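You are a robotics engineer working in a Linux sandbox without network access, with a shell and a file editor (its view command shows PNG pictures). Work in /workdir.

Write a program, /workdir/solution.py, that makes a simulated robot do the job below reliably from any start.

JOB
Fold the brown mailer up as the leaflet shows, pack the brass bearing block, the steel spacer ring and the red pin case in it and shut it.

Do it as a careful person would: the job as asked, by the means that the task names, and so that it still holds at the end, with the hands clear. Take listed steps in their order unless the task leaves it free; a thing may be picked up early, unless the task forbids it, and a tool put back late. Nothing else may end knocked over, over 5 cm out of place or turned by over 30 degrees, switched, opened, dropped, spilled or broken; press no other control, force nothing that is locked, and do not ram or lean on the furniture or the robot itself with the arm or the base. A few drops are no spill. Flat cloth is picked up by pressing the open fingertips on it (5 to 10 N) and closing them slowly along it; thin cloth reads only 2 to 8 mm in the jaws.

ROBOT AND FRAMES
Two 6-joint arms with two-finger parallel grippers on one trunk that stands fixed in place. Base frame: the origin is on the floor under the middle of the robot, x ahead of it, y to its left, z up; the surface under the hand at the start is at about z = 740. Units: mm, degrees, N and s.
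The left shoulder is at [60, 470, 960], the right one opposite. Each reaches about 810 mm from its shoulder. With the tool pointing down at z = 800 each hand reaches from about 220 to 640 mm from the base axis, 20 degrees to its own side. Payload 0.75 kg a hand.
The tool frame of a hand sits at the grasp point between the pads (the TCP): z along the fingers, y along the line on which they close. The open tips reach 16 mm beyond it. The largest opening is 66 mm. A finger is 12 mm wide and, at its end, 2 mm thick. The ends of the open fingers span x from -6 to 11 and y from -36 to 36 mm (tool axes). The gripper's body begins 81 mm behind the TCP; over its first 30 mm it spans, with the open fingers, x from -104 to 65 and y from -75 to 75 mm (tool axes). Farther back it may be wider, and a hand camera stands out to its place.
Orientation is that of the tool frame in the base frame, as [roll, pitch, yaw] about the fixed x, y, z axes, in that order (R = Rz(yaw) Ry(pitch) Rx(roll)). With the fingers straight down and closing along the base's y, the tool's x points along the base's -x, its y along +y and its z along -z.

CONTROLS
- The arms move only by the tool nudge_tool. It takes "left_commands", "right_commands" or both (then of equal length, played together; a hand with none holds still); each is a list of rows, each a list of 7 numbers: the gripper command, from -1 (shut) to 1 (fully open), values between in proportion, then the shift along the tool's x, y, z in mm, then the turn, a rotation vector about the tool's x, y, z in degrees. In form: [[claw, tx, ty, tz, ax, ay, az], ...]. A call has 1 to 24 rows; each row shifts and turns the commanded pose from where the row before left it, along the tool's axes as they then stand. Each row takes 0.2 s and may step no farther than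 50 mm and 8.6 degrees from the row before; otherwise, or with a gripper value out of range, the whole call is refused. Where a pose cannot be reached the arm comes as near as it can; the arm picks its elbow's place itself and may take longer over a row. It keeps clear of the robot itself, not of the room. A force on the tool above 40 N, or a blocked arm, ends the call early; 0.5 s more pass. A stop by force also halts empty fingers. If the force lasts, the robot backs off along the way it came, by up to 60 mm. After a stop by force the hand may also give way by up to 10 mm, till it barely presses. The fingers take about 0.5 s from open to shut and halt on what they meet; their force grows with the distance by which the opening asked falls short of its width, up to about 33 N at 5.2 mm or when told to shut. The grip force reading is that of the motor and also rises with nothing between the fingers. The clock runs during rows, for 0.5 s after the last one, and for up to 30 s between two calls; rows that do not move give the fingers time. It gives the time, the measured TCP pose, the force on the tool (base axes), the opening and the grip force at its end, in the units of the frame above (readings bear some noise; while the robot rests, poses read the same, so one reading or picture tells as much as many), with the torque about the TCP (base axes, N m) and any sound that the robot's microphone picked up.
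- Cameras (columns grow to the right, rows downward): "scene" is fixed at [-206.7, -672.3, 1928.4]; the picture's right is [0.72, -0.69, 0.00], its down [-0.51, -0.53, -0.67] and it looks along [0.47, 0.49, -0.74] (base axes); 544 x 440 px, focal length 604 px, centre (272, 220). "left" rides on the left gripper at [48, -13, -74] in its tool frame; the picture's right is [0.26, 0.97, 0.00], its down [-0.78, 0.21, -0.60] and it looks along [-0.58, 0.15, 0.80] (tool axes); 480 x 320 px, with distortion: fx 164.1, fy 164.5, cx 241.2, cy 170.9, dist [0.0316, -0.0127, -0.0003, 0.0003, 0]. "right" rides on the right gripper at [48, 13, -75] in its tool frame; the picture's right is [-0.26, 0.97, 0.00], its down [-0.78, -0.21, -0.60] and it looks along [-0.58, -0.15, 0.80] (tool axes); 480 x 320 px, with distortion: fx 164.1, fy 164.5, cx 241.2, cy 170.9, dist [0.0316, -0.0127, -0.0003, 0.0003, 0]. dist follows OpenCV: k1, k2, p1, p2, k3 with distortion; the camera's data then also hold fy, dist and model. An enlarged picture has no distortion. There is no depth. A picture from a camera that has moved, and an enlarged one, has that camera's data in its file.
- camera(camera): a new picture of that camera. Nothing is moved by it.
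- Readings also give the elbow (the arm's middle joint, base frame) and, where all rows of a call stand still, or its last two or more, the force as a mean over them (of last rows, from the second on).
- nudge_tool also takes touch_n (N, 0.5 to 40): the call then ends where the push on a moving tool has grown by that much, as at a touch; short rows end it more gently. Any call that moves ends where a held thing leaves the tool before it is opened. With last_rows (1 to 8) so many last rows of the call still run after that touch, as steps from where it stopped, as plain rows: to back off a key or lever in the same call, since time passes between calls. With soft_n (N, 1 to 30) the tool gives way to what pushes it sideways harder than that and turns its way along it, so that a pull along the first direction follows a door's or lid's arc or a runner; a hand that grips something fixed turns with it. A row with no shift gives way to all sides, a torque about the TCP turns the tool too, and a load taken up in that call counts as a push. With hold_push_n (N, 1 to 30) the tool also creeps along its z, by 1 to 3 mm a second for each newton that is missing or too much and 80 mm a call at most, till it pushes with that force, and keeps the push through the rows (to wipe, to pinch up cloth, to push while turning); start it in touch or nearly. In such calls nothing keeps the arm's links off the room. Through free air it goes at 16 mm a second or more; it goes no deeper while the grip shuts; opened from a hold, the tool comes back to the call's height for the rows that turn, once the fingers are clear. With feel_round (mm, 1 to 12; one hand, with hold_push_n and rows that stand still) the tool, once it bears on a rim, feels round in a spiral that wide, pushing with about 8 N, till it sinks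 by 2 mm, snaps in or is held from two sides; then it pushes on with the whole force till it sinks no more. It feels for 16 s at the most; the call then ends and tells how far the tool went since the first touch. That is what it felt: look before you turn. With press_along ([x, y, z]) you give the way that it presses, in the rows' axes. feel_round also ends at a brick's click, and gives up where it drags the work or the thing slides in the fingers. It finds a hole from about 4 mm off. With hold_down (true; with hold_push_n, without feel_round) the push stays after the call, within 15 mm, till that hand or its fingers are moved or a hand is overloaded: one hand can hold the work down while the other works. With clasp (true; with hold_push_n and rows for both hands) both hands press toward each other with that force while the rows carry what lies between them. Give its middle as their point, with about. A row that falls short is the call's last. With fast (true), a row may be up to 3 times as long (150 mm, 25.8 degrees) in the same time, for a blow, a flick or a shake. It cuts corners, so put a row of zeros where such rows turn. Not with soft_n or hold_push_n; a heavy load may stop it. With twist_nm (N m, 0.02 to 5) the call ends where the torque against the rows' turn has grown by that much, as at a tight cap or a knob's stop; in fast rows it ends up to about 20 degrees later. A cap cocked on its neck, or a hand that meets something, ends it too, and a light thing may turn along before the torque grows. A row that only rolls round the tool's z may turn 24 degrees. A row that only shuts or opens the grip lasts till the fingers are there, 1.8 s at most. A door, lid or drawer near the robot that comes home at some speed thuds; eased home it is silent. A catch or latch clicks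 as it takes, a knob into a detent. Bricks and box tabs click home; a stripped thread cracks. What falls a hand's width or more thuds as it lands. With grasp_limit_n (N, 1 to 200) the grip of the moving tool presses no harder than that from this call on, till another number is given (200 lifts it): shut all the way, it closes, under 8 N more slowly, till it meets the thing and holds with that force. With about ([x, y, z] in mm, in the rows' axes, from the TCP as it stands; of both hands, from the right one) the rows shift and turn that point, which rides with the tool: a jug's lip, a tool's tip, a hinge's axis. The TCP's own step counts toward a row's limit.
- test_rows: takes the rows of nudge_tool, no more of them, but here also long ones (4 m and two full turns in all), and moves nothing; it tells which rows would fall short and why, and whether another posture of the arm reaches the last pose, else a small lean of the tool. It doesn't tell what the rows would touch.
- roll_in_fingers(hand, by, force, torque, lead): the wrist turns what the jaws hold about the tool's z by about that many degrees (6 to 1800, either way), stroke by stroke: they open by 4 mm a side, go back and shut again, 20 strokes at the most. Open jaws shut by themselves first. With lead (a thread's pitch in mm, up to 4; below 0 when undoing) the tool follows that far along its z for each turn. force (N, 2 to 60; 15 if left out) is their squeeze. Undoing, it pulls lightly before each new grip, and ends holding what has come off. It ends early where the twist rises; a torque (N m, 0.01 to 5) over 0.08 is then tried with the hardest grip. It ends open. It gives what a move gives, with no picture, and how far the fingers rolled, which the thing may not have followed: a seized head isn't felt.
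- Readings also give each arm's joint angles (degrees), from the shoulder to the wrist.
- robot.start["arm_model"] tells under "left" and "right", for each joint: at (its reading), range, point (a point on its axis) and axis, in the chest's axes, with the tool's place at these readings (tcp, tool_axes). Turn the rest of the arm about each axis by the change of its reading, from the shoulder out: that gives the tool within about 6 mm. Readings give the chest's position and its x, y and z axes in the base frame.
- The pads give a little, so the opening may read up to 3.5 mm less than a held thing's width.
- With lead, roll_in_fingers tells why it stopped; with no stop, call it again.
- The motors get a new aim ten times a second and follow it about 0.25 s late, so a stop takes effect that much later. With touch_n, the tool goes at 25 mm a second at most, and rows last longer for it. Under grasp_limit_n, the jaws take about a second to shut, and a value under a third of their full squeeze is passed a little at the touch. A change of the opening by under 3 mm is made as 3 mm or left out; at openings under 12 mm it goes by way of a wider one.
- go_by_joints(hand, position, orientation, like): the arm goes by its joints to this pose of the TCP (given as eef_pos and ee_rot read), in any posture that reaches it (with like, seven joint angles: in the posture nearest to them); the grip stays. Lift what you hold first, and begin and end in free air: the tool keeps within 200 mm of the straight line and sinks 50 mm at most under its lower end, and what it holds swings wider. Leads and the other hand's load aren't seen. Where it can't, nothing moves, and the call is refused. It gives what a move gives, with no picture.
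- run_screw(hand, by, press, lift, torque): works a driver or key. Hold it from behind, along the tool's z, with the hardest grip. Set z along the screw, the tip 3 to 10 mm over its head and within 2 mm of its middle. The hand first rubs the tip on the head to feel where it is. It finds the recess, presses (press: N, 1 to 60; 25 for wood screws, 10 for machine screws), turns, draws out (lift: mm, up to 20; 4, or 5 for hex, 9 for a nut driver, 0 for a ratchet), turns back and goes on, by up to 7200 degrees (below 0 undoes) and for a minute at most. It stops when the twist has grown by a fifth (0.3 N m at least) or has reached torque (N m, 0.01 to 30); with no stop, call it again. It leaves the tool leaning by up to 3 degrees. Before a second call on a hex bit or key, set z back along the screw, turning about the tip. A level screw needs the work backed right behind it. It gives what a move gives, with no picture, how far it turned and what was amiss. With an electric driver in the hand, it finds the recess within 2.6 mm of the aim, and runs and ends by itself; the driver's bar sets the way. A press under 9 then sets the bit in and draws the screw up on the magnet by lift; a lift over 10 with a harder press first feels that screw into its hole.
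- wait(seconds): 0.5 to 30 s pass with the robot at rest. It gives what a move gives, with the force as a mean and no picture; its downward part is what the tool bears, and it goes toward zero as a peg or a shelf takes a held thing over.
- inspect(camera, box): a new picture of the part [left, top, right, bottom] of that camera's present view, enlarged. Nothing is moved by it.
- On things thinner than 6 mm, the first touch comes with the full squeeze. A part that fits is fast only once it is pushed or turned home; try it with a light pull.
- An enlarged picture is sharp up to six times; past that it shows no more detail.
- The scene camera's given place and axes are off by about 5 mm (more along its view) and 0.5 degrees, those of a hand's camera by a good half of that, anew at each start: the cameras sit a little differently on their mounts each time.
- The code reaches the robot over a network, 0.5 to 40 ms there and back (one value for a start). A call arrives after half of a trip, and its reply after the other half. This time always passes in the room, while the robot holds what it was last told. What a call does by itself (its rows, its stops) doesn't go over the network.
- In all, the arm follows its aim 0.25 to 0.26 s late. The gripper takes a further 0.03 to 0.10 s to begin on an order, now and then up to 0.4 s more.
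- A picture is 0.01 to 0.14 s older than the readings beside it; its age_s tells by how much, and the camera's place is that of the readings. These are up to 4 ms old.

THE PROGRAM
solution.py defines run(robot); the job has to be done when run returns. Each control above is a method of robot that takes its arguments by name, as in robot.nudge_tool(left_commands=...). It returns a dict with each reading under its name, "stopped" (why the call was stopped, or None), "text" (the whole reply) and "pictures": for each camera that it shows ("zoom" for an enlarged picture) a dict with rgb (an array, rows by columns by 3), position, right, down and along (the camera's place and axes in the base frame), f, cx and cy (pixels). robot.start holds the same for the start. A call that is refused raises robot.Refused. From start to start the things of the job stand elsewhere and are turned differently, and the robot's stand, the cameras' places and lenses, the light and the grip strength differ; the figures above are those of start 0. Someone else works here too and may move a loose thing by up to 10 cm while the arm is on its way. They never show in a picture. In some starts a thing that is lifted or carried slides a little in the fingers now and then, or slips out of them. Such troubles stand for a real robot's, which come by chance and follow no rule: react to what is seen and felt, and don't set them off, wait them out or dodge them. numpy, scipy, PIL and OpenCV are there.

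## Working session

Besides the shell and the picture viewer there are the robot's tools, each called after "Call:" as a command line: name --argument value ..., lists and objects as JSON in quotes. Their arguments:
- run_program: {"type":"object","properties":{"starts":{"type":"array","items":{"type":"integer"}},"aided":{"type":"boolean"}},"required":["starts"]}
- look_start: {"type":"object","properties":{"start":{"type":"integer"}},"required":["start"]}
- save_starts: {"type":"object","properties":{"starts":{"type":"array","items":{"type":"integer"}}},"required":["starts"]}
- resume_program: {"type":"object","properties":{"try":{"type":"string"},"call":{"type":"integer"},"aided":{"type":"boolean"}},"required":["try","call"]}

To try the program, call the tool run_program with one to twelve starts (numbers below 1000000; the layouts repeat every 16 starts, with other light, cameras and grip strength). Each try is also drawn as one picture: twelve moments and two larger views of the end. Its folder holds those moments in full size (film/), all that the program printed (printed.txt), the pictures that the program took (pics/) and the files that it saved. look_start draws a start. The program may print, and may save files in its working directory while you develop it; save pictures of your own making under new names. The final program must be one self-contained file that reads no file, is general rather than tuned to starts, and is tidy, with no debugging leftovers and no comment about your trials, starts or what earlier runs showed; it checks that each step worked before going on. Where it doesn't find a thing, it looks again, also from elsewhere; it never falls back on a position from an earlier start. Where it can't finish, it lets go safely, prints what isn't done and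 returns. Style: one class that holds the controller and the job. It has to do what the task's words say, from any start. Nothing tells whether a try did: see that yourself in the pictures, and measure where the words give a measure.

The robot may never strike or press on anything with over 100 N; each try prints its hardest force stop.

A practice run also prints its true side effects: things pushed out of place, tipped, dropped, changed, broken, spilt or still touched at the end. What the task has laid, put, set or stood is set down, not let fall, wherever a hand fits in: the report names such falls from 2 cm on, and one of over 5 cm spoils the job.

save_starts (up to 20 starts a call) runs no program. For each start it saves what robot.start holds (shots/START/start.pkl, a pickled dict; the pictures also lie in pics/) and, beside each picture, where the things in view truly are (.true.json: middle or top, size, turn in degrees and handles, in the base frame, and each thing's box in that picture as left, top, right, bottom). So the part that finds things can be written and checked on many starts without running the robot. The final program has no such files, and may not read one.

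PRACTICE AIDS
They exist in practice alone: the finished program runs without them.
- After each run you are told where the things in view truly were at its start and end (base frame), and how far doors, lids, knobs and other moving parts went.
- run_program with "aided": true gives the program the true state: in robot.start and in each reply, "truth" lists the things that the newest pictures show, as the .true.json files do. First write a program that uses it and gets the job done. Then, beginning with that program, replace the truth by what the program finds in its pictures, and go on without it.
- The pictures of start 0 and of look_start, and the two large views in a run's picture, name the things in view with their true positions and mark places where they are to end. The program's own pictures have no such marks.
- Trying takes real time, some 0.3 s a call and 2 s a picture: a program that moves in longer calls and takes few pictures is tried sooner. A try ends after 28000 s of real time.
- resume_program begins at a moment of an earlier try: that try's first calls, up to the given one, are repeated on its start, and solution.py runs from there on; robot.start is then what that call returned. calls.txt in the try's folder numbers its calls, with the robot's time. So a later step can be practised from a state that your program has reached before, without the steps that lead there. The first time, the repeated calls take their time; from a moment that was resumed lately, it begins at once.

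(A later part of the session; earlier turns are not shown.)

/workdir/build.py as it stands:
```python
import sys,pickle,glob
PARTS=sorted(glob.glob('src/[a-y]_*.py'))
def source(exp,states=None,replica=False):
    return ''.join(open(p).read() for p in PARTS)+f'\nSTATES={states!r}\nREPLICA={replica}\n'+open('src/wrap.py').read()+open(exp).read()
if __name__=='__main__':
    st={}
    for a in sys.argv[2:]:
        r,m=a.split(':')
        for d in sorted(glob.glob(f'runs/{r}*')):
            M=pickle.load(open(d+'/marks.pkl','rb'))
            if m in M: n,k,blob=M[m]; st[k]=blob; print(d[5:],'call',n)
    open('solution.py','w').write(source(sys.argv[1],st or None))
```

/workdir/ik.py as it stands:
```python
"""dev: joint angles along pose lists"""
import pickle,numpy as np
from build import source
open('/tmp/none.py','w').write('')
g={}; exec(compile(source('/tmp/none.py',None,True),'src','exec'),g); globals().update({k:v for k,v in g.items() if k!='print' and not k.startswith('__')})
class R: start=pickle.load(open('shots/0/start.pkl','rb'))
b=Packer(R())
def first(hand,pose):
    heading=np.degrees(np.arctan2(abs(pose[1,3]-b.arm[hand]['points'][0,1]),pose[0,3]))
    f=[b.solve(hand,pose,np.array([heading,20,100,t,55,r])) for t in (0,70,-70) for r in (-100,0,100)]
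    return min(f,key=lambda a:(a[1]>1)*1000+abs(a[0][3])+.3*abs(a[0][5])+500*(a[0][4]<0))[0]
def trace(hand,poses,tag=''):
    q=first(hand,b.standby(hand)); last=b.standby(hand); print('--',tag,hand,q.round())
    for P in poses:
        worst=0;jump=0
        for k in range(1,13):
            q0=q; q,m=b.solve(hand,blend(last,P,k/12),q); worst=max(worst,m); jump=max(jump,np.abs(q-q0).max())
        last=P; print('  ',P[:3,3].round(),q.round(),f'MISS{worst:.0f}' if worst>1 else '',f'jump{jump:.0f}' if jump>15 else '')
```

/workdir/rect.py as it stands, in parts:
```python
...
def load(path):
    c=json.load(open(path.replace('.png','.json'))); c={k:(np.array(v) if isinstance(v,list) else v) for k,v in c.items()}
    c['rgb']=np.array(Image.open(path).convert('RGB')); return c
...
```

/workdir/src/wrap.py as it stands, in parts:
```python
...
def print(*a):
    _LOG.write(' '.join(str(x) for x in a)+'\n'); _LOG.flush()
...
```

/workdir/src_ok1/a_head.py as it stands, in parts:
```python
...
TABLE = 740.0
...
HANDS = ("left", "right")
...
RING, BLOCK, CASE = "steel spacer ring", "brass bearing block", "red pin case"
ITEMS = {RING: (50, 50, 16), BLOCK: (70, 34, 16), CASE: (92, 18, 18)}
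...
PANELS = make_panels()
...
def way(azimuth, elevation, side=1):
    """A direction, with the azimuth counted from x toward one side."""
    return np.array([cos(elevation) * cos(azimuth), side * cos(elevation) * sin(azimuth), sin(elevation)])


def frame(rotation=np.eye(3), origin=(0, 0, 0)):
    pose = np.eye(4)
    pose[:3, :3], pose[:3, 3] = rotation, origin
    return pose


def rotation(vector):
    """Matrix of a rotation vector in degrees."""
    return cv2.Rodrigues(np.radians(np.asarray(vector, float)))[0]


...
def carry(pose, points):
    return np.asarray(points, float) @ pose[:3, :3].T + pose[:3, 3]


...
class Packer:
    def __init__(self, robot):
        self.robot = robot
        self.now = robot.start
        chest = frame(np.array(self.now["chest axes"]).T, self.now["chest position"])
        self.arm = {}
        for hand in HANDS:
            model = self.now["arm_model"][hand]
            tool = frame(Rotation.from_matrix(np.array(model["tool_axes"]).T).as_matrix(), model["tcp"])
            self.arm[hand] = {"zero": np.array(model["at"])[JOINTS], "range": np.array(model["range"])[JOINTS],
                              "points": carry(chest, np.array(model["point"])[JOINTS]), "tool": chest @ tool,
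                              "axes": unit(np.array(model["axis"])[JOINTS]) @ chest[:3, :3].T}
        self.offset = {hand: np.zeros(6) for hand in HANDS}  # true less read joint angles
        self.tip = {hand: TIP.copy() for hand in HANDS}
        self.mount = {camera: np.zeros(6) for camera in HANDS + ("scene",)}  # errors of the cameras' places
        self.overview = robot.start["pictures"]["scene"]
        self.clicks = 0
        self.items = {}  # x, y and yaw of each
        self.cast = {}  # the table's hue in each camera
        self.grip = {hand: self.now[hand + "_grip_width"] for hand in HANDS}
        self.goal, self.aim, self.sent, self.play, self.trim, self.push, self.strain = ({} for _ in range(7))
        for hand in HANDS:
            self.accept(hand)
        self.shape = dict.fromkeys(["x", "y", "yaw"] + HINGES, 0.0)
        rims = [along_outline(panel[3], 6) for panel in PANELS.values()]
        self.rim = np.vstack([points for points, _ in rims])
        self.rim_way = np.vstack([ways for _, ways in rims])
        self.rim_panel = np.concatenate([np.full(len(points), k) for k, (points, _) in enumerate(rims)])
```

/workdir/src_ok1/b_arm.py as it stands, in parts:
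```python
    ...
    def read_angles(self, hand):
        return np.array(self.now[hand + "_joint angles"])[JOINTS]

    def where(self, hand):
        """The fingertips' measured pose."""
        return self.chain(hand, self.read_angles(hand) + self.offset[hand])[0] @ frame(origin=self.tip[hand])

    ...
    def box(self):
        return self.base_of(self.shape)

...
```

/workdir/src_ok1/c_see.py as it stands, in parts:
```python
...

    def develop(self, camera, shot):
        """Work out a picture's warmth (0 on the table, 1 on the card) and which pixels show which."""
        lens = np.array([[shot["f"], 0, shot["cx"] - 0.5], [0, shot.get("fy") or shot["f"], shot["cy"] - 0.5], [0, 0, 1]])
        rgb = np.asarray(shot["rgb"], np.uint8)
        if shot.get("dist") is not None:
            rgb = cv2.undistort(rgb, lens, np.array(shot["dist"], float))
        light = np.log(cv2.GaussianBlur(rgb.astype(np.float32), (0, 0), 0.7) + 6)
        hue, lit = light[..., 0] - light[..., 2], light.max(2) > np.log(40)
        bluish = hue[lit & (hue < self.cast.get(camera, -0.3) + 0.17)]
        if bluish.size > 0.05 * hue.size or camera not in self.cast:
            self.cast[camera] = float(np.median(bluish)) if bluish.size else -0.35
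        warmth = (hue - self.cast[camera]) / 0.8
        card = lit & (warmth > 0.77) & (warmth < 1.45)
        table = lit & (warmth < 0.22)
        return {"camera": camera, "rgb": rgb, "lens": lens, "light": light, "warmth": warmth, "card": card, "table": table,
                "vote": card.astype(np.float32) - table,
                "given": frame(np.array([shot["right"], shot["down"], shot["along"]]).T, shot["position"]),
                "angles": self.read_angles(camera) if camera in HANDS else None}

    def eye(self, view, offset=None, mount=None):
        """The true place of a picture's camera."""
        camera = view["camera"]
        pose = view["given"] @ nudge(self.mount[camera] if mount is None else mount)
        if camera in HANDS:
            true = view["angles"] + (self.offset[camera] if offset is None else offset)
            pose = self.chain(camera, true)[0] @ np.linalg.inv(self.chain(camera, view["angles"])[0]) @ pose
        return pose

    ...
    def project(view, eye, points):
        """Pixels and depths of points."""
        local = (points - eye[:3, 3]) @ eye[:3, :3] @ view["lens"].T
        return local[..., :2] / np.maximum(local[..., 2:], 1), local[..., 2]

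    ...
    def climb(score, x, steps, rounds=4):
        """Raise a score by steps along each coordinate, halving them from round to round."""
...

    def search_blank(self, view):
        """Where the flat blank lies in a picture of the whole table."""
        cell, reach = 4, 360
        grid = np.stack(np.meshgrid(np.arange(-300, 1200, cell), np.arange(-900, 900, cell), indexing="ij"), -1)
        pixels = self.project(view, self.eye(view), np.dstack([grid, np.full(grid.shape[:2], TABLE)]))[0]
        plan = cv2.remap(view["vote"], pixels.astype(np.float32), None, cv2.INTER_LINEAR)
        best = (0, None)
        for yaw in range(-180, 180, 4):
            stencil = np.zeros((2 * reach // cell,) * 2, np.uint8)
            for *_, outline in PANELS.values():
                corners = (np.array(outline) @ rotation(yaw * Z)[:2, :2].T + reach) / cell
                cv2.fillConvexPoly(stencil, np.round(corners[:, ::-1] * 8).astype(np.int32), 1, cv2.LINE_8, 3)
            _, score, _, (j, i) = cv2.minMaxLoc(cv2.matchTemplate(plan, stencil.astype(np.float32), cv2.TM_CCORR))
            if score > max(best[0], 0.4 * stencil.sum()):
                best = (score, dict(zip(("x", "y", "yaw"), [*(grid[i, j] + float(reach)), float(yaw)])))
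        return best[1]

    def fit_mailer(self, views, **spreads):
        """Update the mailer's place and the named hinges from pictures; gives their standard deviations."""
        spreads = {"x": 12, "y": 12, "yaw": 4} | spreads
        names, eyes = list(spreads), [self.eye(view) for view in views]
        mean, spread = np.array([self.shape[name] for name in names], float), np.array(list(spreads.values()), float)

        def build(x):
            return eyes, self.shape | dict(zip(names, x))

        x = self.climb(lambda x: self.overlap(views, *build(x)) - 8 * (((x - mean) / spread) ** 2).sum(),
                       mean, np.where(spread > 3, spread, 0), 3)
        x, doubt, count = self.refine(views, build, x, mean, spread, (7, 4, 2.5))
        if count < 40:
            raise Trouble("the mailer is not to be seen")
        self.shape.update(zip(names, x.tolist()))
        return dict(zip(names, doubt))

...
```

```bash
cd /workdir; ls shots; python3 - <<'E'
import json,glob
for s in range(16):
    f=glob.glob(f'/workdir/shots/{s}/pics/*scene*.true.json')
    if not f: continue
    T=json.load(open(f[0])); T=T if isinstance(T,list) else T.get('things',T)
    o=f'{s:2d} '
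    for t in T:
        n=t['name']
        if n=='brown mailer': o+=f"box({t['centre'][0]:.0f},{t['centre'][1]:.0f},{(t['yaw']+270)%360-180:.0f}) "
        elif not n.startswith('brown') and 'centre' in t: o+=f"{n[:5]}({t['centre'][0]:.0f},{t['centre'][1]:.0f},{t['yaw']:.0f}) "
    print(o)
print([t for t in T if not t['name'].startswith('brown')])
E
```

```text
0
1
10
11
12
13
14
15
2
3
4
5
6
7
8
9
 0 box(324,143,-34) brass(541,-389,105) steel(658,450,159) red p(645,238,-63) 
 1 box(312,-20,-27) brass(464,-342,156) steel(529,169,120) red p(362,301,-96) 
 2 box(292,-37,-28) brass(581,-330,175) steel(439,245,-135) red p(506,344,64) 
 3 box(302,-67,6) brass(427,-286,-148) steel(440,223,-63) red p(658,313,143) 
 4 box(270,2,13) brass(349,-355,102) steel(420,278,-100) red p(428,399,162) 
 5 box(300,20,-13) brass(579,-313,-106) steel(508,331,115) red p(579,226,107) 
 6 box(290,65,16) brass(598,-228,-108) steel(516,303,52) red p(330,385,-169) 
 7 box(273,-67,-4) brass(398,-409,-21) steel(375,348,83) red p(524,370,-155) 
 8 box(288,120,-34) brass(440,-244,-80) steel(519,308,-100) red p(529,464,-14) 
 9 box(239,14,-9) brass(422,-299,-86) steel(438,245,109) red p(574,275,143) 
10 box(310,34,-36) brass(580,-323,9) steel(387,333,88) red p(594,329,-83) 
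11 box(305,45,-2) brass(540,-294,-170) steel(427,271,80) red p(559,289,139) 
12 box(288,14,26) brass(637,-364,38) steel(700,220,75) red p(548,296,180) 
13 box(296,87,-16) brass(647,-284,22) steel(267,323,-50) red p(517,284,82) 
14 box(320,-9,-2) brass(547,-320,101) steel(512,187,-93) red p(531,311,82) 
15 box(274,1,-24) brass(569,-214,-145) steel(520,371,-120) red p(541,213,-148) 
[{'name': 'brass bearing block', 'centre': [569.0, -214.0, 748.0], 'size': [70.0, 34.0, 16.0], 'yaw': -145.0, 'tilt': 0, 'foot_top_z': [740.0, 756.0], 'box': [347, 126, 375, 152]}, {'name': 'steel spacer ring', 'centre': [520.0, 371.0, 748.0], 'size': [50.0, 50.0, 16.0], 'yaw': -120.0, 'tilt': 0, 'foot_top_z': [740.0, 756.0], 'box': [106, 222, 132, 246]}, {'name': 'red pin case', 'centre': [541.0, 213.0, 749.0], 'size': [92.0, 18.0, 18.0], 'yaw': -148.0, 'tilt': 0, 'foot_top_z': [740.0, 758.0], 'box': [172, 188, 206, 219]}]
```

```bash
cd /workdir; for d in runs/049_start{28,31,36,45,54}; do echo $d; grep -A3 -B1 -e ' in  ' $d/log.txt | cut -c1-220; done; sed -n 1,140p sim.py | cut -c1-260
```

```text
runs/049_start28
 96 fit x 290(+2~0) y 15(+1~0) yaw 26(-0~0)
103 in        l[148 117  2] e[5.6 3.9 1.1] f[-1 12 11] g0 r[146 -119  1] e[3.4 -5.8 0.8] f[-11 -4  5] g0 box(-1,-8,0)  MISS2
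114 fit x 285(+2~0) y -10(+0~0) yaw 3(+0~0)
Traceback (most recent call last):
  File "solution.py", line 1197, in run
runs/049_start31
 83 fit x 270(-4~0) y 3(+1~0) yaw -24(-0~0)
 89 in        l[144 110  2] e[1.6 -2.7 1.8] f[-15  5  2] g0 r[143 -113  0] e[0.6 0.4 -0.4] f[-3 -7 3] g0 box(4,1,0) 
100 fit x 288(-4~0) y -15(+1~0) yaw -1(-0~0)
Traceback (most recent call last):
  File "solution.py", line 1197, in run
runs/049_start36
 63 fit x 269(-1~0) y -1(-3~0) yaw 13(+0~0)
 70 in        l[149 120  2] e[7. 7.1 1.1] f[-6 14 11] g0 r[150 -125  3] e[7.5 -11.6  2.4] f[-11 -9  6] g0 box(2,-0,-0) 
 81 fit x 284(-0~0) y -11(-3~0) yaw 3(+0~0)
Traceback (most recent call last):
  File "solution.py", line 1197, in run
runs/049_start45
 84 fit x 300(+4~0) y 86(-1~0) yaw -16(+0~0)
 91 in        l[147 126  1] e[4.7 12.8 -0. ] f[-10  7  5] g0 r[144 -115  1] e[1.4 -1.9 0.8] f[-5 -12  5] g0 box(-4,3,1) 
102 fit x 289(+4~0) y 64(-1~0) yaw -13(-0~0)
Traceback (most recent call last):
  File "solution.py", line 1197, in run
runs/049_start54
 95 fit x 291(+1~0) y 62(-3~0) yaw 16(+0~0)
102 in        l[147 116  2] e[4.8 2.5 1.1] f[-5 9 5] g0 r[145 -123  1] e[2.5 -10.2  0.4] f[-14 -10  5] g0 box(-0,-1,-0)  MISS28
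113 fit x 279(+1~0) y 40(-3~0) yaw 5(+0~0)
Traceback (most recent call last):
  File "solution.py", line 1197, in run
"""Own approximate replica of the cell, for designing motions (dev only)."""
import numpy as np, mujoco, pickle, json, cv2
from scipy.spatial.transform import Rotation as Rot
from scipy.spatial import ConvexHull
from kin import Arm, J
TH=2.8
def fm(a,k=1e-3): return ' '.join(f'{v*k:.6g}' for v in np.ravel(a))
def mir(P,sx=1,sy=1): return [(x*sx,y*sy) for x,y in P]
EAR=[(69.5,106),(69.5,164),(73,167.3),(122,167.3),(135,142),(137,106)]
WING=[(142,98.5),(144,112),(152,127),(168,144),(196,161),(240,161),(262,98.5)]
def rect(x0,x1,y0,y1): return [(x0,y0),(x1,y0),(x1,y1),(x0,y1)]
PAN={'floor':(None,None,None,rect(-66.5,66.5,-108.3,108.3)),
 'F':('floor',(-66.5,0),(0,1,0),rect(-139,-66.5,-105.5,105.5)),
 'B':('floor',(66.5,0),(0,-1,0),rect(66.5,139.8,-105.5,105.5)),
 'lid':('B',(139.8,0),(0,-1,0),rect(139.8,268.8,-97.5,97.5)),
 'tuck':('lid',(268.8,0),(0,-1,0),[(268.8,-92.5),(318,-92.5),(331,-87),(336,-74),(336,74),(331,87),(318,92.5),(268.8,92.5)])}
for s,k in ((1,'l'),(-1,'r')):
    PAN[k+'fe']=('F',(0,104.8*s),(s,0,0),mir(EAR,-1,s)); PAN[k+'be']=('B',(0,104.8*s),(s,0,0),mir(EAR,1,s))
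    PAN[k+'O']=('floor',(0,108.3*s),(s,0,0),mir(rect(-68,68,108.3,181.3),1,s))
    PAN[k+'T']=(k+'O',(0,181.3*s),(s,0,0),mir(rect(-64,64,181.3,188.1),1,s))
    PAN[k+'I']=(k+'T',(0,188.1*s),(s,0,0),mir([(-64,188.1),(64,188.1),(61,259.3),(-61,259.3)],1,s))
    PAN[k+'w']=('lid',(0,97.3*s),(s,0,0),mir(WING,1,s))
LEN={'F':211,'B':211,'lid':195,'tuck':185,'fe':67,'be':67,'O':133,'T':128,'I':128,'w':120}
LONG={'F':'front wall','B':'back wall','lid':'lid','tuck':'tuck flap'}
for s in ('left','right'):
    for n,k in (('outer wall','O'),('wall top','T'),('inner wall','I'),('front ear','fe'),('back ear','be'),('lid wing','w')): LONG[s[0]+k]=s+' '+n
ITEMS={'brass bearing block':('box',(35,17,8),.25),'steel spacer ring':('cylinder',(25,8),.15),'red pin case':('box',(46,9,9),.03)}
FING=np.array([(-2.5,0,16),(7.5,0,16),(-2.5,1.2,16),(7.5,1.2,16),(-31,1.5,-48),(31,1.5,-48),(-31,30,-48),(24,30,-48),(-24,4,-73),(24,4,-73),(-24,29,-73),(24,29,-73),(-10,0,-5),(14,0,-5)],float)
KP=[60,200,220,30,50,10];FR=[.3,2.1,1.9,.17,.17,.066];DAMP=[7,22,22,3,5,1]
DEF=dict(k=.5,alpha=.52,y0=8,lim=138,limT=102,mu_t=.6,mu_c=.5,mu_f=.9,dens=.2,brk=.6,hid=0,fric=.008,latch=1.)
class Refused(Exception): pass
class Sim:
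    Refused=Refused
    def __init__(s,start,seed=0,**par):
        s.par=P=DEF|par; s.rng=np.random.default_rng(seed)
        st=pickle.load(open(f'/workdir/shots/{start%16}/start.pkl','rb')); s.st=st
        tr={t['name']:t for c in ('scene','left','right') for t in json.load(open(f'/workdir/shots/{start%16}/pics/000_{c}.true.json'))['things']}
        s.arm={h:Arm(st['arm_model'][h]) for h in ('left','right')}
        A='';W='';ACT='';EQ='';EX=''
        fr=lambda mu,pr:f'friction="{mu} .004 .0001" priority="{pr}"'
        for h,a in s.arm.items():
            T,_,As,Ps=a.fk(np.zeros(6),True); y=Ps[0][1]; ct='contype="%d" conaffinity="%d"'%((2,13) if h=='left' else (4,11))
            geo=[f'<geom name="{h}_base" type="cylinder" size=".05 .04" pos="{fm([60,y,915])}" contype="0" conaffinity="0" mass=".5"/>',
                 f'<geom name="{h}_upper" type="box" size=".025 .035 .16" pos="{fm([60,y,1110])}" contype="0" conaffinity="0" mass=".1"/>',
                 f'<geom name="{h}_fore" type="box" size=".022 .03 .1" pos="{fm([119.5,y,1350])}" {ct} mass=".1"/>',
                 f'<geom name="{h}_fore2" type="box" size=".03 .036 .058" pos="{fm([119.5,y,1518])}" {ct} mass=".1"/>',
                 f'<geom name="{h}_wrist" type="box" size=".025 .033 .035" pos="{fm([119.5,y,1595])}" {ct} mass=".05"/>','']
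            for i in range(6):
                W+=f'<body name="{h}{i}" gravcomp="1"><joint name="{h}{i}" pos="{fm(Ps[i])}" axis="{fm(As[i],1)}" range="{fm(a.lim[i],1)}" frictionloss="{FR[i]}" damping="{DAMP[i]}" armature="{[.2,.4,.4,.05,.05,.01][i]}" solreffriction=".004 1" solimpfriction=
                ACT+=f'<position name="{h}{i}" joint="{h}{i}" kp="{KP[i]}"/>'
            sy=-13 if h=='left' else 13
            W+=f'<body name="{h}_tool" gravcomp="1" pos="{fm(T[:3,3])}"><geom name="{h}_rail" type="box" size=".032 .077 .0135" pos="-.002 0 -.0865" {ct} mass=".12"/><geom name="{h}_motor" type="box" size=".026 .02 .018" pos="-.016 0 -.116" {ct} mass=".05"/>'
            W+=f'<geom name="{h}_cam" type="sphere" size=".0125" pos="{fm([51,sy,-79])}" {ct} mass=".001"/><geom name="{h}_bracket" type="box" size=".036 .023 .014" pos="-.078 0 -.113" euler="0 .45 0" {ct} mass=".04"/>'
            for k in (1,-1):
                A+=f'<mesh name="{h}f{k}" vertex="{fm(FING*[1,k,1])}"/>'
                W+=f'<body name="{h}_f{k}" gravcomp="1"><joint name="{h}g{k}" type="slide" axis="0 {k} 0" range="0 .033" damping="60" armature=".3"/><geom name="{h}_fing{k}" type="mesh" mesh="{h}f{k}" {ct} mass=".01" {fr(P["mu_f"],3)} condim="4" rgba=".25 .25 
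            W+='</body>'*7
            EQ+=f'<joint joint1="{h}g1" joint2="{h}g-1" solref=".003 1" solimp=".999 .999 .001"/>'
            ACT+=f'<position name="{h}g" joint="{h}g1" kp="25000" forcerange="-66 66" forcelimited="true"/>'
        def body(n):
            nonlocal A
            par,piv,ax,poly=PAN[n]; V=[(x,y,z) for x,y in poly for z in (-TH/2,TH/2)]
            area=ConvexHull(poly).volume; c=np.mean(poly,0); ext=np.ptp(poly,axis=0)
            o=f'<body name="{n}"'
            if par is None:
                m=tr['brown mailer'] if 'at' not in P else dict(centre=list(P['at'][:2]),yaw=P['at'][2]-90); o+=f' pos="{fm(m["centre"][:2]+[740+TH/2])}" euler="0 0 {np.radians(m["yaw"]+90)}"><freejoint name="floor"/>'
            else:
                lim=P['limT'] if n[1:] in ('T','I') else P['lim']
                o+=f'><joint name="{n}" pos="{fm(piv+(0,))}" axis="{fm(ax,1)}" range="-1.6 {np.radians(lim)}" armature="2e-5" damping="{.012*s.L(n)}" frictionloss="{P["fric"]*s.L(n)}" solreflimit=".003 1" solimplimit=".999 .999 .001" solreffriction=".004 1" so
            if len(poly)==4 and n[1:]!='I': o+=f'<geom name="{n}" type="box" pos="{fm([*c,0])}" size="{fm([*ext/2,TH/2])}"'
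            else: A+=f'<mesh name="{n}" vertex="{fm(V)}"/>'; o+=f'<geom name="{n}" type="mesh" mesh="{n}"'
            o+=f' mass="{area*1e-6*P["dens"]}" contype="1" conaffinity="15" {fr(P["mu_c"],1)} rgba=".72 .53 .33 1"/>'
            return o+''.join(body(k) for k in PAN if PAN[k][0]==n)+'</body>'
        W+=body('floor')
        for k in 'lr': EX+=f'<exclude body1="{k}O" body2="{k}I"/><exclude body1="floor" body2="{k}I"/>' if P.get('excl',1) else ''
        for n,(ty,sz,ms) in ITEMS.items():
            t=tr[n] if 'at' not in P else dict(centre={'b':[600,-480,748],'s':[620,480,748],'r':[520,520,749]}[n[0]],yaw=0); W+=f'<body name="{n}" pos="{fm(t["centre"])}" euler="0 0 {np.radians(t["yaw"])}"><freejoint/><geom name="{n}" type="{ty}" size="{fm(sz)
        W+=f'<geom name="table" type="box" size=".45 .7 .05" pos=".45 0 .69" contype="8" conaffinity="7" {fr(P["mu_t"],2)} rgba=".3 .42 .6 1"/>'
        W+='<geom name="platform" type="box" size=".1 .7 .012" pos=".08 0 .83" contype="8" conaffinity="7" rgba=".15 .15 .15 1"/>'
        W+='<geom name="margin" type="box" size=".1 .7 .03" pos=".092 0 .822" contype="8" conaffinity="6" rgba=".15 .15 .15 1"/>'
        W+='<geom name="leaflet" type="box" size=".002 .2 .14" pos=".76 -.08 .85" euler="0 .6 0" contype="8" conaffinity="7" rgba=".9 .9 .9 1"/>'
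        xml=f'<mujoco><compiler angle="radian" autolimits="true"/><option timestep=".0015" integrator="implicitfast" cone="elliptic" impratio="5"/><default><geom solref=".004 1" solimp=".99 .999 .0005" rgba=".33 .33 .36 1"/></default><asset>{A}</asset><worldbo
        s.m=m=mujoco.MjModel.from_xml_string(xml); s.d=d=mujoco.MjData(m)
        s.qi={h:np.array([m.joint(f'{h}{i}').qposadr[0] for i in range(6)]) for h in s.arm}
        s.ai={h:np.array([m.actuator(f'{h}{i}').id for i in range(6)]) for h in s.arm}
        s.H=[n for n in PAN if n!='floor']; s.hj=np.array([m.joint(n).id for n in s.H]); s.hq=m.jnt_qposadr[s.hj]; s.hd=m.jnt_dofadr[s.hj]
        s.hl=np.array([s.L(n) for n in s.H]); s.top=np.zeros(len(s.H)); s.rest=np.zeros(len(s.H)); s.latched={'l':False,'r':False}
        s.cmd={};s.qc={};s.gc={};s.off={}
        for h,a in s.arm.items():
            s.off[h]=np.radians(s.rng.normal(0,1,6)*[.15,.15,.15,.5,.5,1.])*P['hid']
            d.qpos[s.qi[h]]=a.at+s.off[h]; s.qc[h]=a.at.copy(); s.cmd[h]=a.fk(a.at); s.gc[h]=.033
            for k in (1,-1): d.joint(f'{h}g{k}').qpos=.033
        s.aim={h:s.qc[h].copy() for h in s.arm}; s.gaim=dict(s.gc); s.touched={}; s.frames=[]; s.ncall=0; s.maxf=0
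        s.gname=[m.geom(i).name for i in range(m.ngeom)]; s.isrob=np.array([n.startswith(('left_','right_')) for n in s.gname])
        s.run(.6); s.t0=d.time; s.start=s.reply()|{'arm_model':st['arm_model'],'pictures':st['pictures']}
    def L(s,n): return LEN[n if n in LEN else n[1:]]/1000
    def crease(s):
        P=s.par; th=s.d.qpos[s.hq]; s.top=np.maximum(s.top,th)
        s.rest=np.maximum(s.rest,.52*th-np.radians(6.3)); s.rest+=np.maximum(.61*th-np.radians(1)-s.rest,0)*.015/3; s.rest=np.minimum(s.rest,th+np.radians(11.5))
        a=np.degrees(s.top); k=P['brk']*np.interp(a,[0,35,90,180],[1,1,.6,.6])/np.radians(np.maximum(.48*a+6.3,12))*s.hl
        s.m.jnt_stiffness[s.hj]=k; s.m.qpos_spring[s.hq]=s.rest
        ang=dict(zip(s.H,np.degrees(th)))
        for c in 'lr':
            if ang[c+'O']>60 and ang[c+'T']+ang[c+'I']>150:
                e=s.d.body('floor').xmat.reshape(3,3).T@(s.d.body(c+'I').xpos+s.d.body(c+'I').xmat.reshape(3,3)@np.array([0,.2593*(1 if c=='l' else -1),0])-s.d.body('floor').xpos)
                if abs(e[1])>.1015-s.par['latch']/1000 and e[2]<.004: s.latched[c]=True
            if s.latched[c]:
                for n in 'OTI':
                    i=s.H.index(c+n); s.m.jnt_stiffness[s.hj[i]]=4.; s.m.qpos_spring[s.hq[i]]=np.pi/2
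    def run(s,T,ramp=None):
        n=max(1,int(round(T/.015))); q0={h:s.qc[h].copy() for h in s.arm}; f6=np.zeros(6); sag={}
        for h,a in s.arm.items():
            T_,_,As,Ps=a.fk((ramp or {}).get(h,s.qc[h]),True); v=np.array([0,.16,.21,.58,.41,.3])/100*(As*np.cross([0,0,1],T_[:3,3]-110*T_[:3,2]-Ps)).sum(1); v[1]+=.0019*As[1]@np.cross([0,0,1],Ps[2]-Ps[1]); sag[h]=np.radians(v)
        for i in range(n):
            for h in s.arm:
                if ramp and h in ramp: s.qc[h]=q0[h]+(ramp[h]-q0[h])*(i+1)/n
                s.aim[h]+=(s.qc[h]-s.aim[h])*.15; s.d.ctrl[s.ai[h]]=s.aim[h]+s.off[h]+sag[h]
                s.gaim[h]+=np.clip(s.gc[h]-s.gaim[h],-.001,.001); s.d.actuator(h+'g').ctrl=s.gaim[h]
            s.crease(); mujoco.mj_step(s.m,s.d,10)
            if i%3==0:
                G=s.d.contact.geom
                for k in np.nonzero(s.isrob[G].any(1))[0] if len(G) else []:
                    mujoco.mj_contactForce(s.m,s.d,k,f6); key=tuple(sorted((s.gname[G[k,0]],s.gname[G[k,1]]),key=lambda n:not n.startswith(('left_','right_'))))
                    if f6[0]>0: s.touched[key]=max(s.touched.get(key,0),f6[0])
    def wrench(s,h):
        a=s.arm[h]; q=s.d.qpos[s.qi[h]]-s.off[h]; T,Jm,_,Ps=a.fk(q,True); Jm=Jm*np.array([1e-3]*3+[1]*3)[:,None]
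        di=s.m.jnt_dofadr[[s.m.joint(f'{h}{i}').id for i in range(6)]]
        tau=s.d.actuator_force[s.ai[h]]-s.d.qfrc_bias[di]+s.d.qfrc_gravcomp[di]-s.m.dof_damping[di]*s.d.qvel[di]
        return T,q,-np.linalg.solve(Jm@Jm.T+1e-4*np.eye(6),Jm@tau),Ps
    def truth(s):
        o=[]
        for n,b in [('brown mailer','floor')]+[(n,n) for n in ITEMS]:
            R=s.d.body(b).xmat.reshape(3,3); o.append(dict(name=n,centre=(s.d.body(b).xpos*1000).tolist(),yaw=np.degrees(np.arctan2(R[1,0],R[0,0]))-(90 if b=='floor' else 0),tilt=np.degrees(np.arccos(min(1,R[2,2])))))
        return o+[dict(name='brown mailer '+LONG[n],now=float(np.degrees(s.d.qpos[q]))) for n,q in zip(s.H,s.hq)]
    def reply(s,stopped=None):
        r={'stopped':stopped,'text':'','time':s.d.time-getattr(s,'t0',s.d.time),'truth':s.truth(),'pictures':{},'touched':s.touched,'chest position':[0,0,960.],'chest axes':np.eye(3).tolist()}; s.touched={}
        for h in s.arm:
            T,q,w,Ps=s.wrench(h)
            r|={h+'_eef_pos':T[:3,3].tolist(),h+'_ee_rot':Rot.from_matrix(T[:3,:3]).as_euler('xyz',degrees=True).tolist(),h+'_contact_force':w[:3].tolist(),h+'_ft_torque':w[3:].tolist(),h+'_grip_width':float(s.d.joint(h+'g1').qpos[0]*2000),h+'_gripper_force':a
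        return r
```

```bash
cd /workdir; ls runs/049_start28; head -30 runs/049_start28/log.txt | cut -c1-200; cat runs/049_start28/calls.txt | sed -n 28,42p | cut -c1-200; for d in runs/049*; do echo $d; grep MOVED $d/log.txt | head -2; done
```

```text
calls.txt
film
film.png
log.txt
pics
printed.txt
solution.py
view006.pkl
view007.pkl
view009.pkl
view010.pkl
view012.pkl
view013.pkl
view015.pkl
view016.pkl
view018.pkl
view019.pkl
view023.pkl
view024.pkl
view025.pkl
view026.pkl
view030.pkl
view038.pkl
view043.pkl
view056.pkl
view061.pkl
view071.pkl
view075.pkl
view088.pkl
  4 fit x 286(-2~0) y 24(+10~0) yaw 26(-0~0)
 19 all       box(-2,0,0) 
offs {'left': array([ 0.5, -0.1,  0.1, -1.3, -0. , -2.7]), 'right': array([ 1.6,  0.2, -0.3, -3.2, -0.6,  0.9])} {'left': array([ 2.1, -0.7, 16.3]), 'right': array([ 2. , -1. , 17.1])}
   item steel spacer ring [464.6  11.6   8. ] [703.0, 228.0, 748.0] 75.0 0
   MOVED 31 steel [703.0, 228.0, 748.0] [719.0, 267.0, 748.0] 78.0 0
 33 down      l[468  7 16] e[3.7 -4.6 11.3] f[-10  9  9] g66 box(-2,0,0) 
   MOVED 34 steel [724.0, 263.0, 748.0] [722.0, 247.0, 748.0] 58.0 0
   MOVED 35 steel [722.0, 247.0, 748.0] [710.0, 244.0, 752.0] 57.0 2
 35 lifted    l[462 14 19] e[-3.  2. -7.7] f[11 -9 -8] g10 box(-2,0,0) 
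   item steel spacer ring [486.  19.   8.] [719.0, 244.0, 748.0] 57.0 0
   item steel spacer ring [486.  19.   8.] [719.0, 244.0, 748.0] 57.0 0
 48 down      l[487 18  6] e[0.9 -0.9 1.1] f[-9 12 4] g66 box(-2,0,0) 
   MOVED 50 steel [719.0, 242.0, 748.0] [714.0, 243.0, 764.0] 58.0 1
 50 lifted    l[484 21 22] e[-2.  1.8 -4.8] f[13 -13 -8] g50 box(-2,0,0) 
   MOVED 51 steel [714.0, 243.0, 764.0] [473.0, 434.0, 779.0] -160.0 1
   MOVED 52 steel [473.0, 434.0, 779.0] [471.0, 434.0, 757.0] -160.0 0
 53 set       l[345 300  6] e[-0.1 0.9 1.6] f[-9 7 7] g50 box(-2,0,0) 
steel spacer ring (37, 0) True
   item steel spacer ring [347.7 297.4   8. ] [473.0, 434.0, 748.0] -160.0 0
   item brass bearing block [ 146.7 -492.1    8. ] [637.0, -364.0, 748.0] 38.0 0
 63 down      r[147 -490  5] e[0.3 1.7 -0.1] f[3 -1 3] g66 box(-2,0,0) 
   MOVED 65 brass [637.0, -365.0, 748.0] [635.0, -367.0, 765.0] 38.0 1
 65 lifted    r[144 -492  23] e[-3. -0.2 -4.4] f[12 -4 -8] g34 box(-2,0,0) 
   MOVED 66 brass [635.0, -367.0, 765.0] [469.0, -436.0, 779.0] 40.0 0
   MOVED 67 brass [469.0, -436.0, 779.0] [467.0, -437.0, 758.0] 40.0 1
 68 set       r[-36 -482  5] e[-1.1 0.8 1. ] f[-2 1 9] g34 box(-2,0,0) 
brass bearing block (16, 0) True
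   item brass bearing block [ -36.8 -483.1    8. ] [468.0, -436.0, 748.0] 40.0 0
   item red pin case [354.9 140.5   9. ] [548.0, 296.0, 749.0] 180.0 0
 80 down      l[357 138  8] e[2.5 -2.8 3. ] f[0 2 3] g66 box(-2,0,0) 
28 32.5 s nudge_tool
29 33.4 s nudge_tool
30 33.4 s camera
31 34.3 s nudge_tool
32 35.1 s nudge_tool
33 36.0 s nudge_tool
34 37.7 s nudge_tool
35 38.6 s nudge_tool
36 39.6 s nudge_tool
37 41.5 s nudge_tool
38 41.5 s camera
39 42.8 s nudge_tool
40 50.3 s nudge_tool
41 54.9 s nudge_tool
42 55.8 s nudge_tool
runs/049_start17
   MOVED 34 steel [530.0, 169.0, 748.0] [526.0, 172.0, 765.0] 120.0 1
   MOVED 35 steel [526.0, 172.0, 765.0] [473.0, 437.0, 781.0] 141.0 0
runs/049_start26
   MOVED 36 steel [389.0, 335.0, 748.0] [387.0, 334.0, 769.0] 87.0 0
   MOVED 37 steel [387.0, 334.0, 769.0] [470.0, 438.0, 779.0] 100.0 0
runs/049_start28
   MOVED 31 steel [703.0, 228.0, 748.0] [719.0, 267.0, 748.0] 78.0 0
   MOVED 34 steel [724.0, 263.0, 748.0] [722.0, 247.0, 748.0] 58.0 0
runs/049_start31
   MOVED 37 steel [524.0, 373.0, 748.0] [524.0, 373.0, 770.0] -120.0 0
   MOVED 38 steel [524.0, 373.0, 770.0] [469.0, 437.0, 776.0] -100.0 0
runs/049_start36
   MOVED 34 steel [420.0, 277.0, 748.0] [417.0, 278.0, 768.0] -101.0 0
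   MOVED 35 steel [417.0, 278.0, 768.0] [550.0, 438.0, 778.0] -80.0 0
runs/049_start45
   MOVED 37 steel [266.0, 323.0, 748.0] [264.0, 323.0, 770.0] -51.0 1
   MOVED 38 steel [264.0, 323.0, 770.0] [464.0, 438.0, 779.0] -1.0 1
runs/049_start54
   MOVED 34 steel [516.0, 304.0, 748.0] [515.0, 305.0, 768.0] 51.0 0
   MOVED 35 steel [515.0, 305.0, 768.0] [471.0, 436.0, 780.0] 59.0 0
runs/049_start56
   MOVED 36 steel [519.0, 308.0, 748.0] [516.0, 309.0, 768.0] -100.0 1
   MOVED 37 steel [516.0, 309.0, 768.0] [374.0, 435.0, 779.0] -80.0 1
```

```bash
cd /workdir; python3 - <<'E'
import re
p='src/c_see.py'; s=open(p).read()
a=s.index('    def develop('); b=s.index('    def eye(')
s=s[:a]+'''    def develop(self, camera, shot):
        """Work out a picture's colours against the table's: its warmth is 0 on the table and 1 on the card."""
        lens = np.array([[shot["f"], 0, shot["cx"] - 0.5], [0, shot.get("fy") or shot["f"], shot["cy"] - 0.5], [0, 0, 1]])
        rgb = np.asarray(shot["rgb"], np.uint8)
        if shot.get("dist") is not None:
            rgb = cv2.undistort(rgb, lens, np.array(shot["dist"], float))
        light = np.log(cv2.GaussianBlur(rgb.astype(np.float32), (0, 0), 0.7) + 6)
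        lit = light.max(2) > np.log(40)
        bluish = light[lit & ((light - self.cast[camera]) @ (1, 0, -1) < 0.17)]
        if len(bluish) > 0.05 * lit.size:
            self.cast[camera] = np.median(bluish - bluish[:, 1:2], 0) + np.median(bluish[:, 1])
        red, green, blue = np.moveaxis(light - self.cast[camera], 2, 0)
        warmth = (red - blue) / 0.8
        card = lit & (warmth > 0.77) & (warmth < 1.45)
        return {"camera": camera, "rgb": rgb, "lens": lens, "light": light, "warmth": warmth, "green": green - (red + blue) / 2,
                "shine": green, "vote": card.astype(np.float32) - (lit & (warmth < 0.22)),
                "given": frame(np.array([shot["right"], shot["down"], shot["along"]]).T, shot["position"]),
                "angles": self.read_angles(camera) if camera in HANDS else None}

'''+s[b:]
a=s.index('    def search_blank('); b=s.index('    def fit_mailer(')
s=s[:a]+'''    def plan(self, view, image, low, high, cell, height):
        """A map of what an image of a view shows in a level plane, and the cells' places."""
        grid = np.stack(np.meshgrid(*(np.arange(a, b, cell) for a, b in zip(low, high)), indexing="ij"), -1)
        pixels, depth = self.project(view, self.eye(view), np.dstack([grid, np.full(grid.shape[:2], TABLE + height)]))
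        pixels[depth < 20] = -9
        return cv2.remap(image.astype(np.float32), pixels.astype(np.float32), None, cv2.INTER_LINEAR), grid

    def search_blank(self, view):
        """Where the flat blank lies in a picture of the whole table."""
        cell, reach = 4, 360
        plan, grid = self.plan(view, view["vote"], (-300, -900), (1200, 900), cell, 0)
        best = (0, None)
        for yaw in range(-180, 180, 4):
            stencil = np.zeros((2 * reach // cell,) * 2, np.uint8)
            for *_, outline in PANELS.values():
                corners = (np.array(outline) @ rotation(yaw * Z)[:2, :2].T + reach) / cell
                cv2.fillConvexPoly(stencil, np.round(corners[:, ::-1] * 8).astype(np.int32), 1, cv2.LINE_8, 3)
            _, score, _, (j, i) = cv2.minMaxLoc(cv2.matchTemplate(plan, stencil.astype(np.float32), cv2.TM_CCORR))
            if score > max(best[0], 0.4 * stencil.sum()):
                best = (score, dict(zip(("x", "y", "yaw"), [*(grid[i, j] + float(reach)), float(yaw)])))
        return best[1]

    @staticmethod
    def item_votes(view, name):
        """1 where a picture shows an item's colour, -1 where it shows table or card."""
        warmth, green, shine = view["warmth"], view["green"], view["shine"]
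        own = {BLOCK: (green > 0.16) & (warmth > 1.15), CASE: green < -0.13,
               RING: (np.abs(warmth - 0.37) < 0.13) & (np.abs(green) < 0.06) & (shine > -0.6)}[name]
        return np.where(own & (shine > -1.5), 1, -np.abs(view["vote"]))

    def search_item(self, view, name):
        """How well an item's shape and colour match a picture at best, from 0 to 1, and where."""
        length, width, height = ITEMS[name]
        cell, reach = 2.5, 60
        plan, grid = self.plan(view, self.item_votes(view, name), (100, -630), (900, 630), cell, height)
        cells = np.stack(np.meshgrid(*[np.arange(-reach, reach + 1, cell)] * 2, indexing="ij"), -1)
        best = (0, None)
        for yaw in (0,) if name == RING else range(0, 180, 10):
            along, across = np.abs(cells @ rotation(yaw * Z)[:2, :2]).transpose(2, 0, 1)
            radius = np.hypot(along, across)
            out = radius - width / 2 if name == RING else np.maximum(along - length / 2, across - width / 2)
            hole = radius < {RING: 13, BLOCK: 8, CASE: 0}[name]
            parts = [(out < -1) & ~hole, (out > 3) & (out < 13)] + [radius < 8] * (name == RING)
            body, band, *bore = (cv2.matchTemplate(plan, np.float32(part / part.sum()), cv2.TM_CCORR) for part in parts)
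            _, score, _, (j, i) = cv2.minMaxLoc(np.min([2 * body, (body - band) / 2, -2 * band] + [0.8 - hollow for hollow in bore], 0))
            if score > best[0]:
                best = (score, np.array([*(grid[i, j] + reach), yaw]))
        return best

    def fit_item(self, view, name, place):
        """Shift and turn an item till its silhouette covers its colour in a picture."""
        length, width, height = ITEMS[name]
        if name == RING:
            corners = [width / 2 * way(azimuth, 0) + height * Z for azimuth in range(0, 360, 15)]
        else:
            cut = 7 * (name == BLOCK)
            corners = [(sx * x, sy * y, z) for x, y in ((length / 2, width / 2 - cut), (length / 2 - cut, width / 2))
                       for sx in (1, -1) for sy in (1, -1) for z in (0, height)]
        votes, eye = self.item_votes(view, name), self.eye(view)

        def score(place):
            pixels = self.project(view, eye, carry(frame(rotation(place[2] * Z), (*place[:2], TABLE)), corners))[0]
            mask = np.zeros(votes.shape, np.uint8)
            cv2.fillConvexPoly(mask, cv2.convexHull(np.round(pixels * 8).astype(np.int32)), 1, cv2.LINE_8, 3)
            return votes[mask > 0].sum()

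        return self.climb(score, place, (3, 3, 4 * (name != RING)), 3)

    def spot(self, name, *views):
        """Update an item's place from the picture that shows it best; tells whether any does."""
        score, place, view = max(((*self.search_item(view, name), view) for view in views), key=lambda found: found[0])
        if score > 0.45:
            self.items[name] = self.fit_item(view, name, place)
        return score > 0.45

'''+s[b:]
open(p,'w').write(s)
p='src/a_head.py'; s=open(p).read()
s=s.replace('''self.cast = {}  # the table's hue in each camera''','''self.cast = dict.fromkeys(self.mount, np.array([4.3, 4.45, 4.6]))  # the table's colour in each camera, as logarithms''')
open(p,'w').write(s)
E
cat > an12.py <<'E'
from ik import *
import glob,cv2,time
import builtins
np.set_printoptions(precision=2,suppress=True,linewidth=200)
out=[]
for f in sorted(glob.glob('runs/04[349]*/view*.pkl')):
    v=pickle.load(open(f,'rb'))
    if 'things' not in v: continue
    K=v['lens']; E=v['eye']; b.cast={c:np.array([4.3,4.45,4.6]) for c in b.cast}
    for _ in range(2): w=b.develop('scene',dict(rgb=v['rgb'],f=K[0,0],fy=K[1,1],cx=K[0,2]+.5,cy=K[1,2]+.5,right=E[:3,0],down=E[:3,1],along=E[:3,2],position=E[:3,3]))
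    for n in ITEMS:
        if n not in v['things']: continue
        t=v['things'][n]; t0=time.time(); sc,p=b.search_item(w,n)
        px,d=b.project(w,E,np.array(t['centre'])); vis=(px>0).all() and (px<v['rgb'].shape[1::-1]).all() and d>0
        if p is None: out.append((f,v['tag'],v['camera'],n,vis,0,np.full(3,999.))); continue
        q=b.fit_item(w,n,p); e=q-[*t['centre'][:2],t['yaw']]; e[2]=0 if n==RING else (e[2]+90)%180-90
        out.append((f,v['tag'],v['camera'],n,vis,sc,e))
builtins.print(time.time()-t0)
pickle.dump(out,open('/tmp/o.pkl','wb'))
for n in ITEMS:
    for nm,sel in (('close',lambda o:o[1]==n),('scene',lambda o:o[2]=='scene' and o[4]),('far',lambda o:o[2]!='scene' and o[1]!=n and o[4])):
        R=[o for o in out if o[3]==n and sel(o)]; ok=[o for o in R if np.abs(o[6][:2]).max()<30]
        builtins.print(n[:5],nm,len(R),len(ok),'score',np.percentile([o[5] for o in ok],[0,10,50,100]),'err',np.percentile(np.abs([o[6] for o in ok if o[5]>.45]),[50,90,100],axis=0).T.round(1).tolist())
    builtins.print('  false',[(o[0][5:],round(o[5],2)) for o in sorted([o for o in out if o[3]==n and np.abs(o[6][:2]).max()>=30],key=lambda o:-o[5])[:5]])
    builtins.print('  low close',[(o[0][5:],round(o[5],2),o[6].round()) for o in out if o[3]==n and o[1]==n and (o[5]<.55 or np.abs(o[6]).max()>4)])
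E
python3 an12.py
```

```text
0.05290842056274414
steel close 22 22 score [0.74 0.85 0.93 0.97] err [[2.2, 4.5, 5.5], [2.1, 5.5, 8.0], [0.0, 0.0, 0.0]]
steel scene 10 10 score [0.81 0.85 0.95 0.98] err [[1.2, 4.3, 4.8], [2.2, 4.1, 4.8], [0.0, 0.0, 0.0]]
steel far 83 53 score [0.36 0.46 0.76 1.  ] err [[2.5, 4.8, 8.0], [3.5, 6.0, 8.0], [0.0, 0.0, 0.0]]
  false [('049_start36/view013.pkl', 0.44), ('049_start17/view013.pkl', 0.44), ('049_start54/view013.pkl', 0.43), ('049_start31/view007.pkl', 0.41), ('049_start45/view007.pkl', 0.4)]
  low close [('049_start17/view040.pkl', 0.92, array([-4.,  2.,  0.])), ('049_start26/view042.pkl', 0.97, array([ 2., -6.,  0.])), ('049_start28/view030.pkl', 0.97, array([-3., -8.,  0.])), ('049_start36/view030.pkl', 0.97, array([-1., -6.,  0.])), ('049_start45/view030.pkl', 0.91, array([ 6., -0.,  0.])), ('049_start45/view043.pkl', 0.85, array([ 5., -0.,  0.])), ('049_start54/view030.pkl', 0.96, array([ 2., -6.,  0.])), ('049_start54/view040.pkl', 0.94, array([ 2., -4.,  0.]))]
brass close 18 18 score [0.81 0.88 0.92 0.95] err [[4.0, 6.5, 8.8], [2.2, 4.2, 4.5], [1.0, 2.3, 3.0]]
brass scene 10 9 score [0.67 0.71 0.9  0.94] err [[2.8, 6.8, 6.8], [3.0, 5.0, 6.8], [1.0, 1.6, 4.0]]
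brass far 57 28 score [0.18 0.22 0.54 0.88] err [[4.2, 16.5, 17.5], [5.8, 24.6, 27.5], [2.5, 14.4, 22.0]]
  false [('049_start17/view012.pkl', 0.59), ('049_start45/view015.pkl', 0.48), ('049_start26/view012.pkl', 0.46), ('049_start17/view015.pkl', 0.3), ('049_start45/view024.pkl', 0.27)]
  low close [('044_start0/view419.pkl', 0.88, array([ 6.,  0., -1.])), ('049_start26/view046.pkl', 0.92, array([-5., -4., -2.])), ('049_start26/view057.pkl', 0.93, array([-9., -2., -1.])), ('049_start28/view071.pkl', 0.93, array([4., 4., 0.])), ('049_start31/view048.pkl', 0.9, array([-6.,  0.,  3.])), ('049_start31/view059.pkl', 0.93, array([-6., -0.,  3.])), ('049_start36/view055.pkl', 0.91, array([-4., -4., -1.])), ('049_start56/view048.pkl', 0.93, array([5., 4., 2.])), ('049_start56/view059.pkl', 0.95, array([6., 4., 0.]))]
red p close 17 17 score [0.6  0.77 0.81 0.83] err [[2.8, 4.6, 5.5], [1.5, 3.4, 7.2], [0.0, 0.0, 1.0]]
red p scene 10 8 score [0.38 0.65 0.8  0.82] err [[3.5, 4.8, 5.2], [1.8, 3.7, 4.8], [0.0, 1.0, 1.0]]
red p far 78 56 score [0.   0.3  0.57 0.79] err [[3.5, 18.2, 28.0], [4.0, 18.9, 28.5], [2.0, 47.5, 80.0]]
  false [('049_start45/view026.pkl', 0.67), ('049_start56/view016.pkl', 0.55), ('049_start31/view016.pkl', 0.55), ('049_start56/view013.pkl', 0.54), ('049_start54/view026.pkl', 0.54)]
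  low close [('049_start17/view068.pkl', 0.81, array([-4.,  1.,  0.])), ('049_start26/view061.pkl', 0.8, array([ 0., -7., -1.])), ('049_start31/view064.pkl', 0.81, array([-4.,  2.,  0.])), ('049_start31/view075.pkl', 0.82, array([-5.,  1.,  0.])), ('049_start45/view076.pkl', 0.82, array([ 6., -1.,  0.]))]
```

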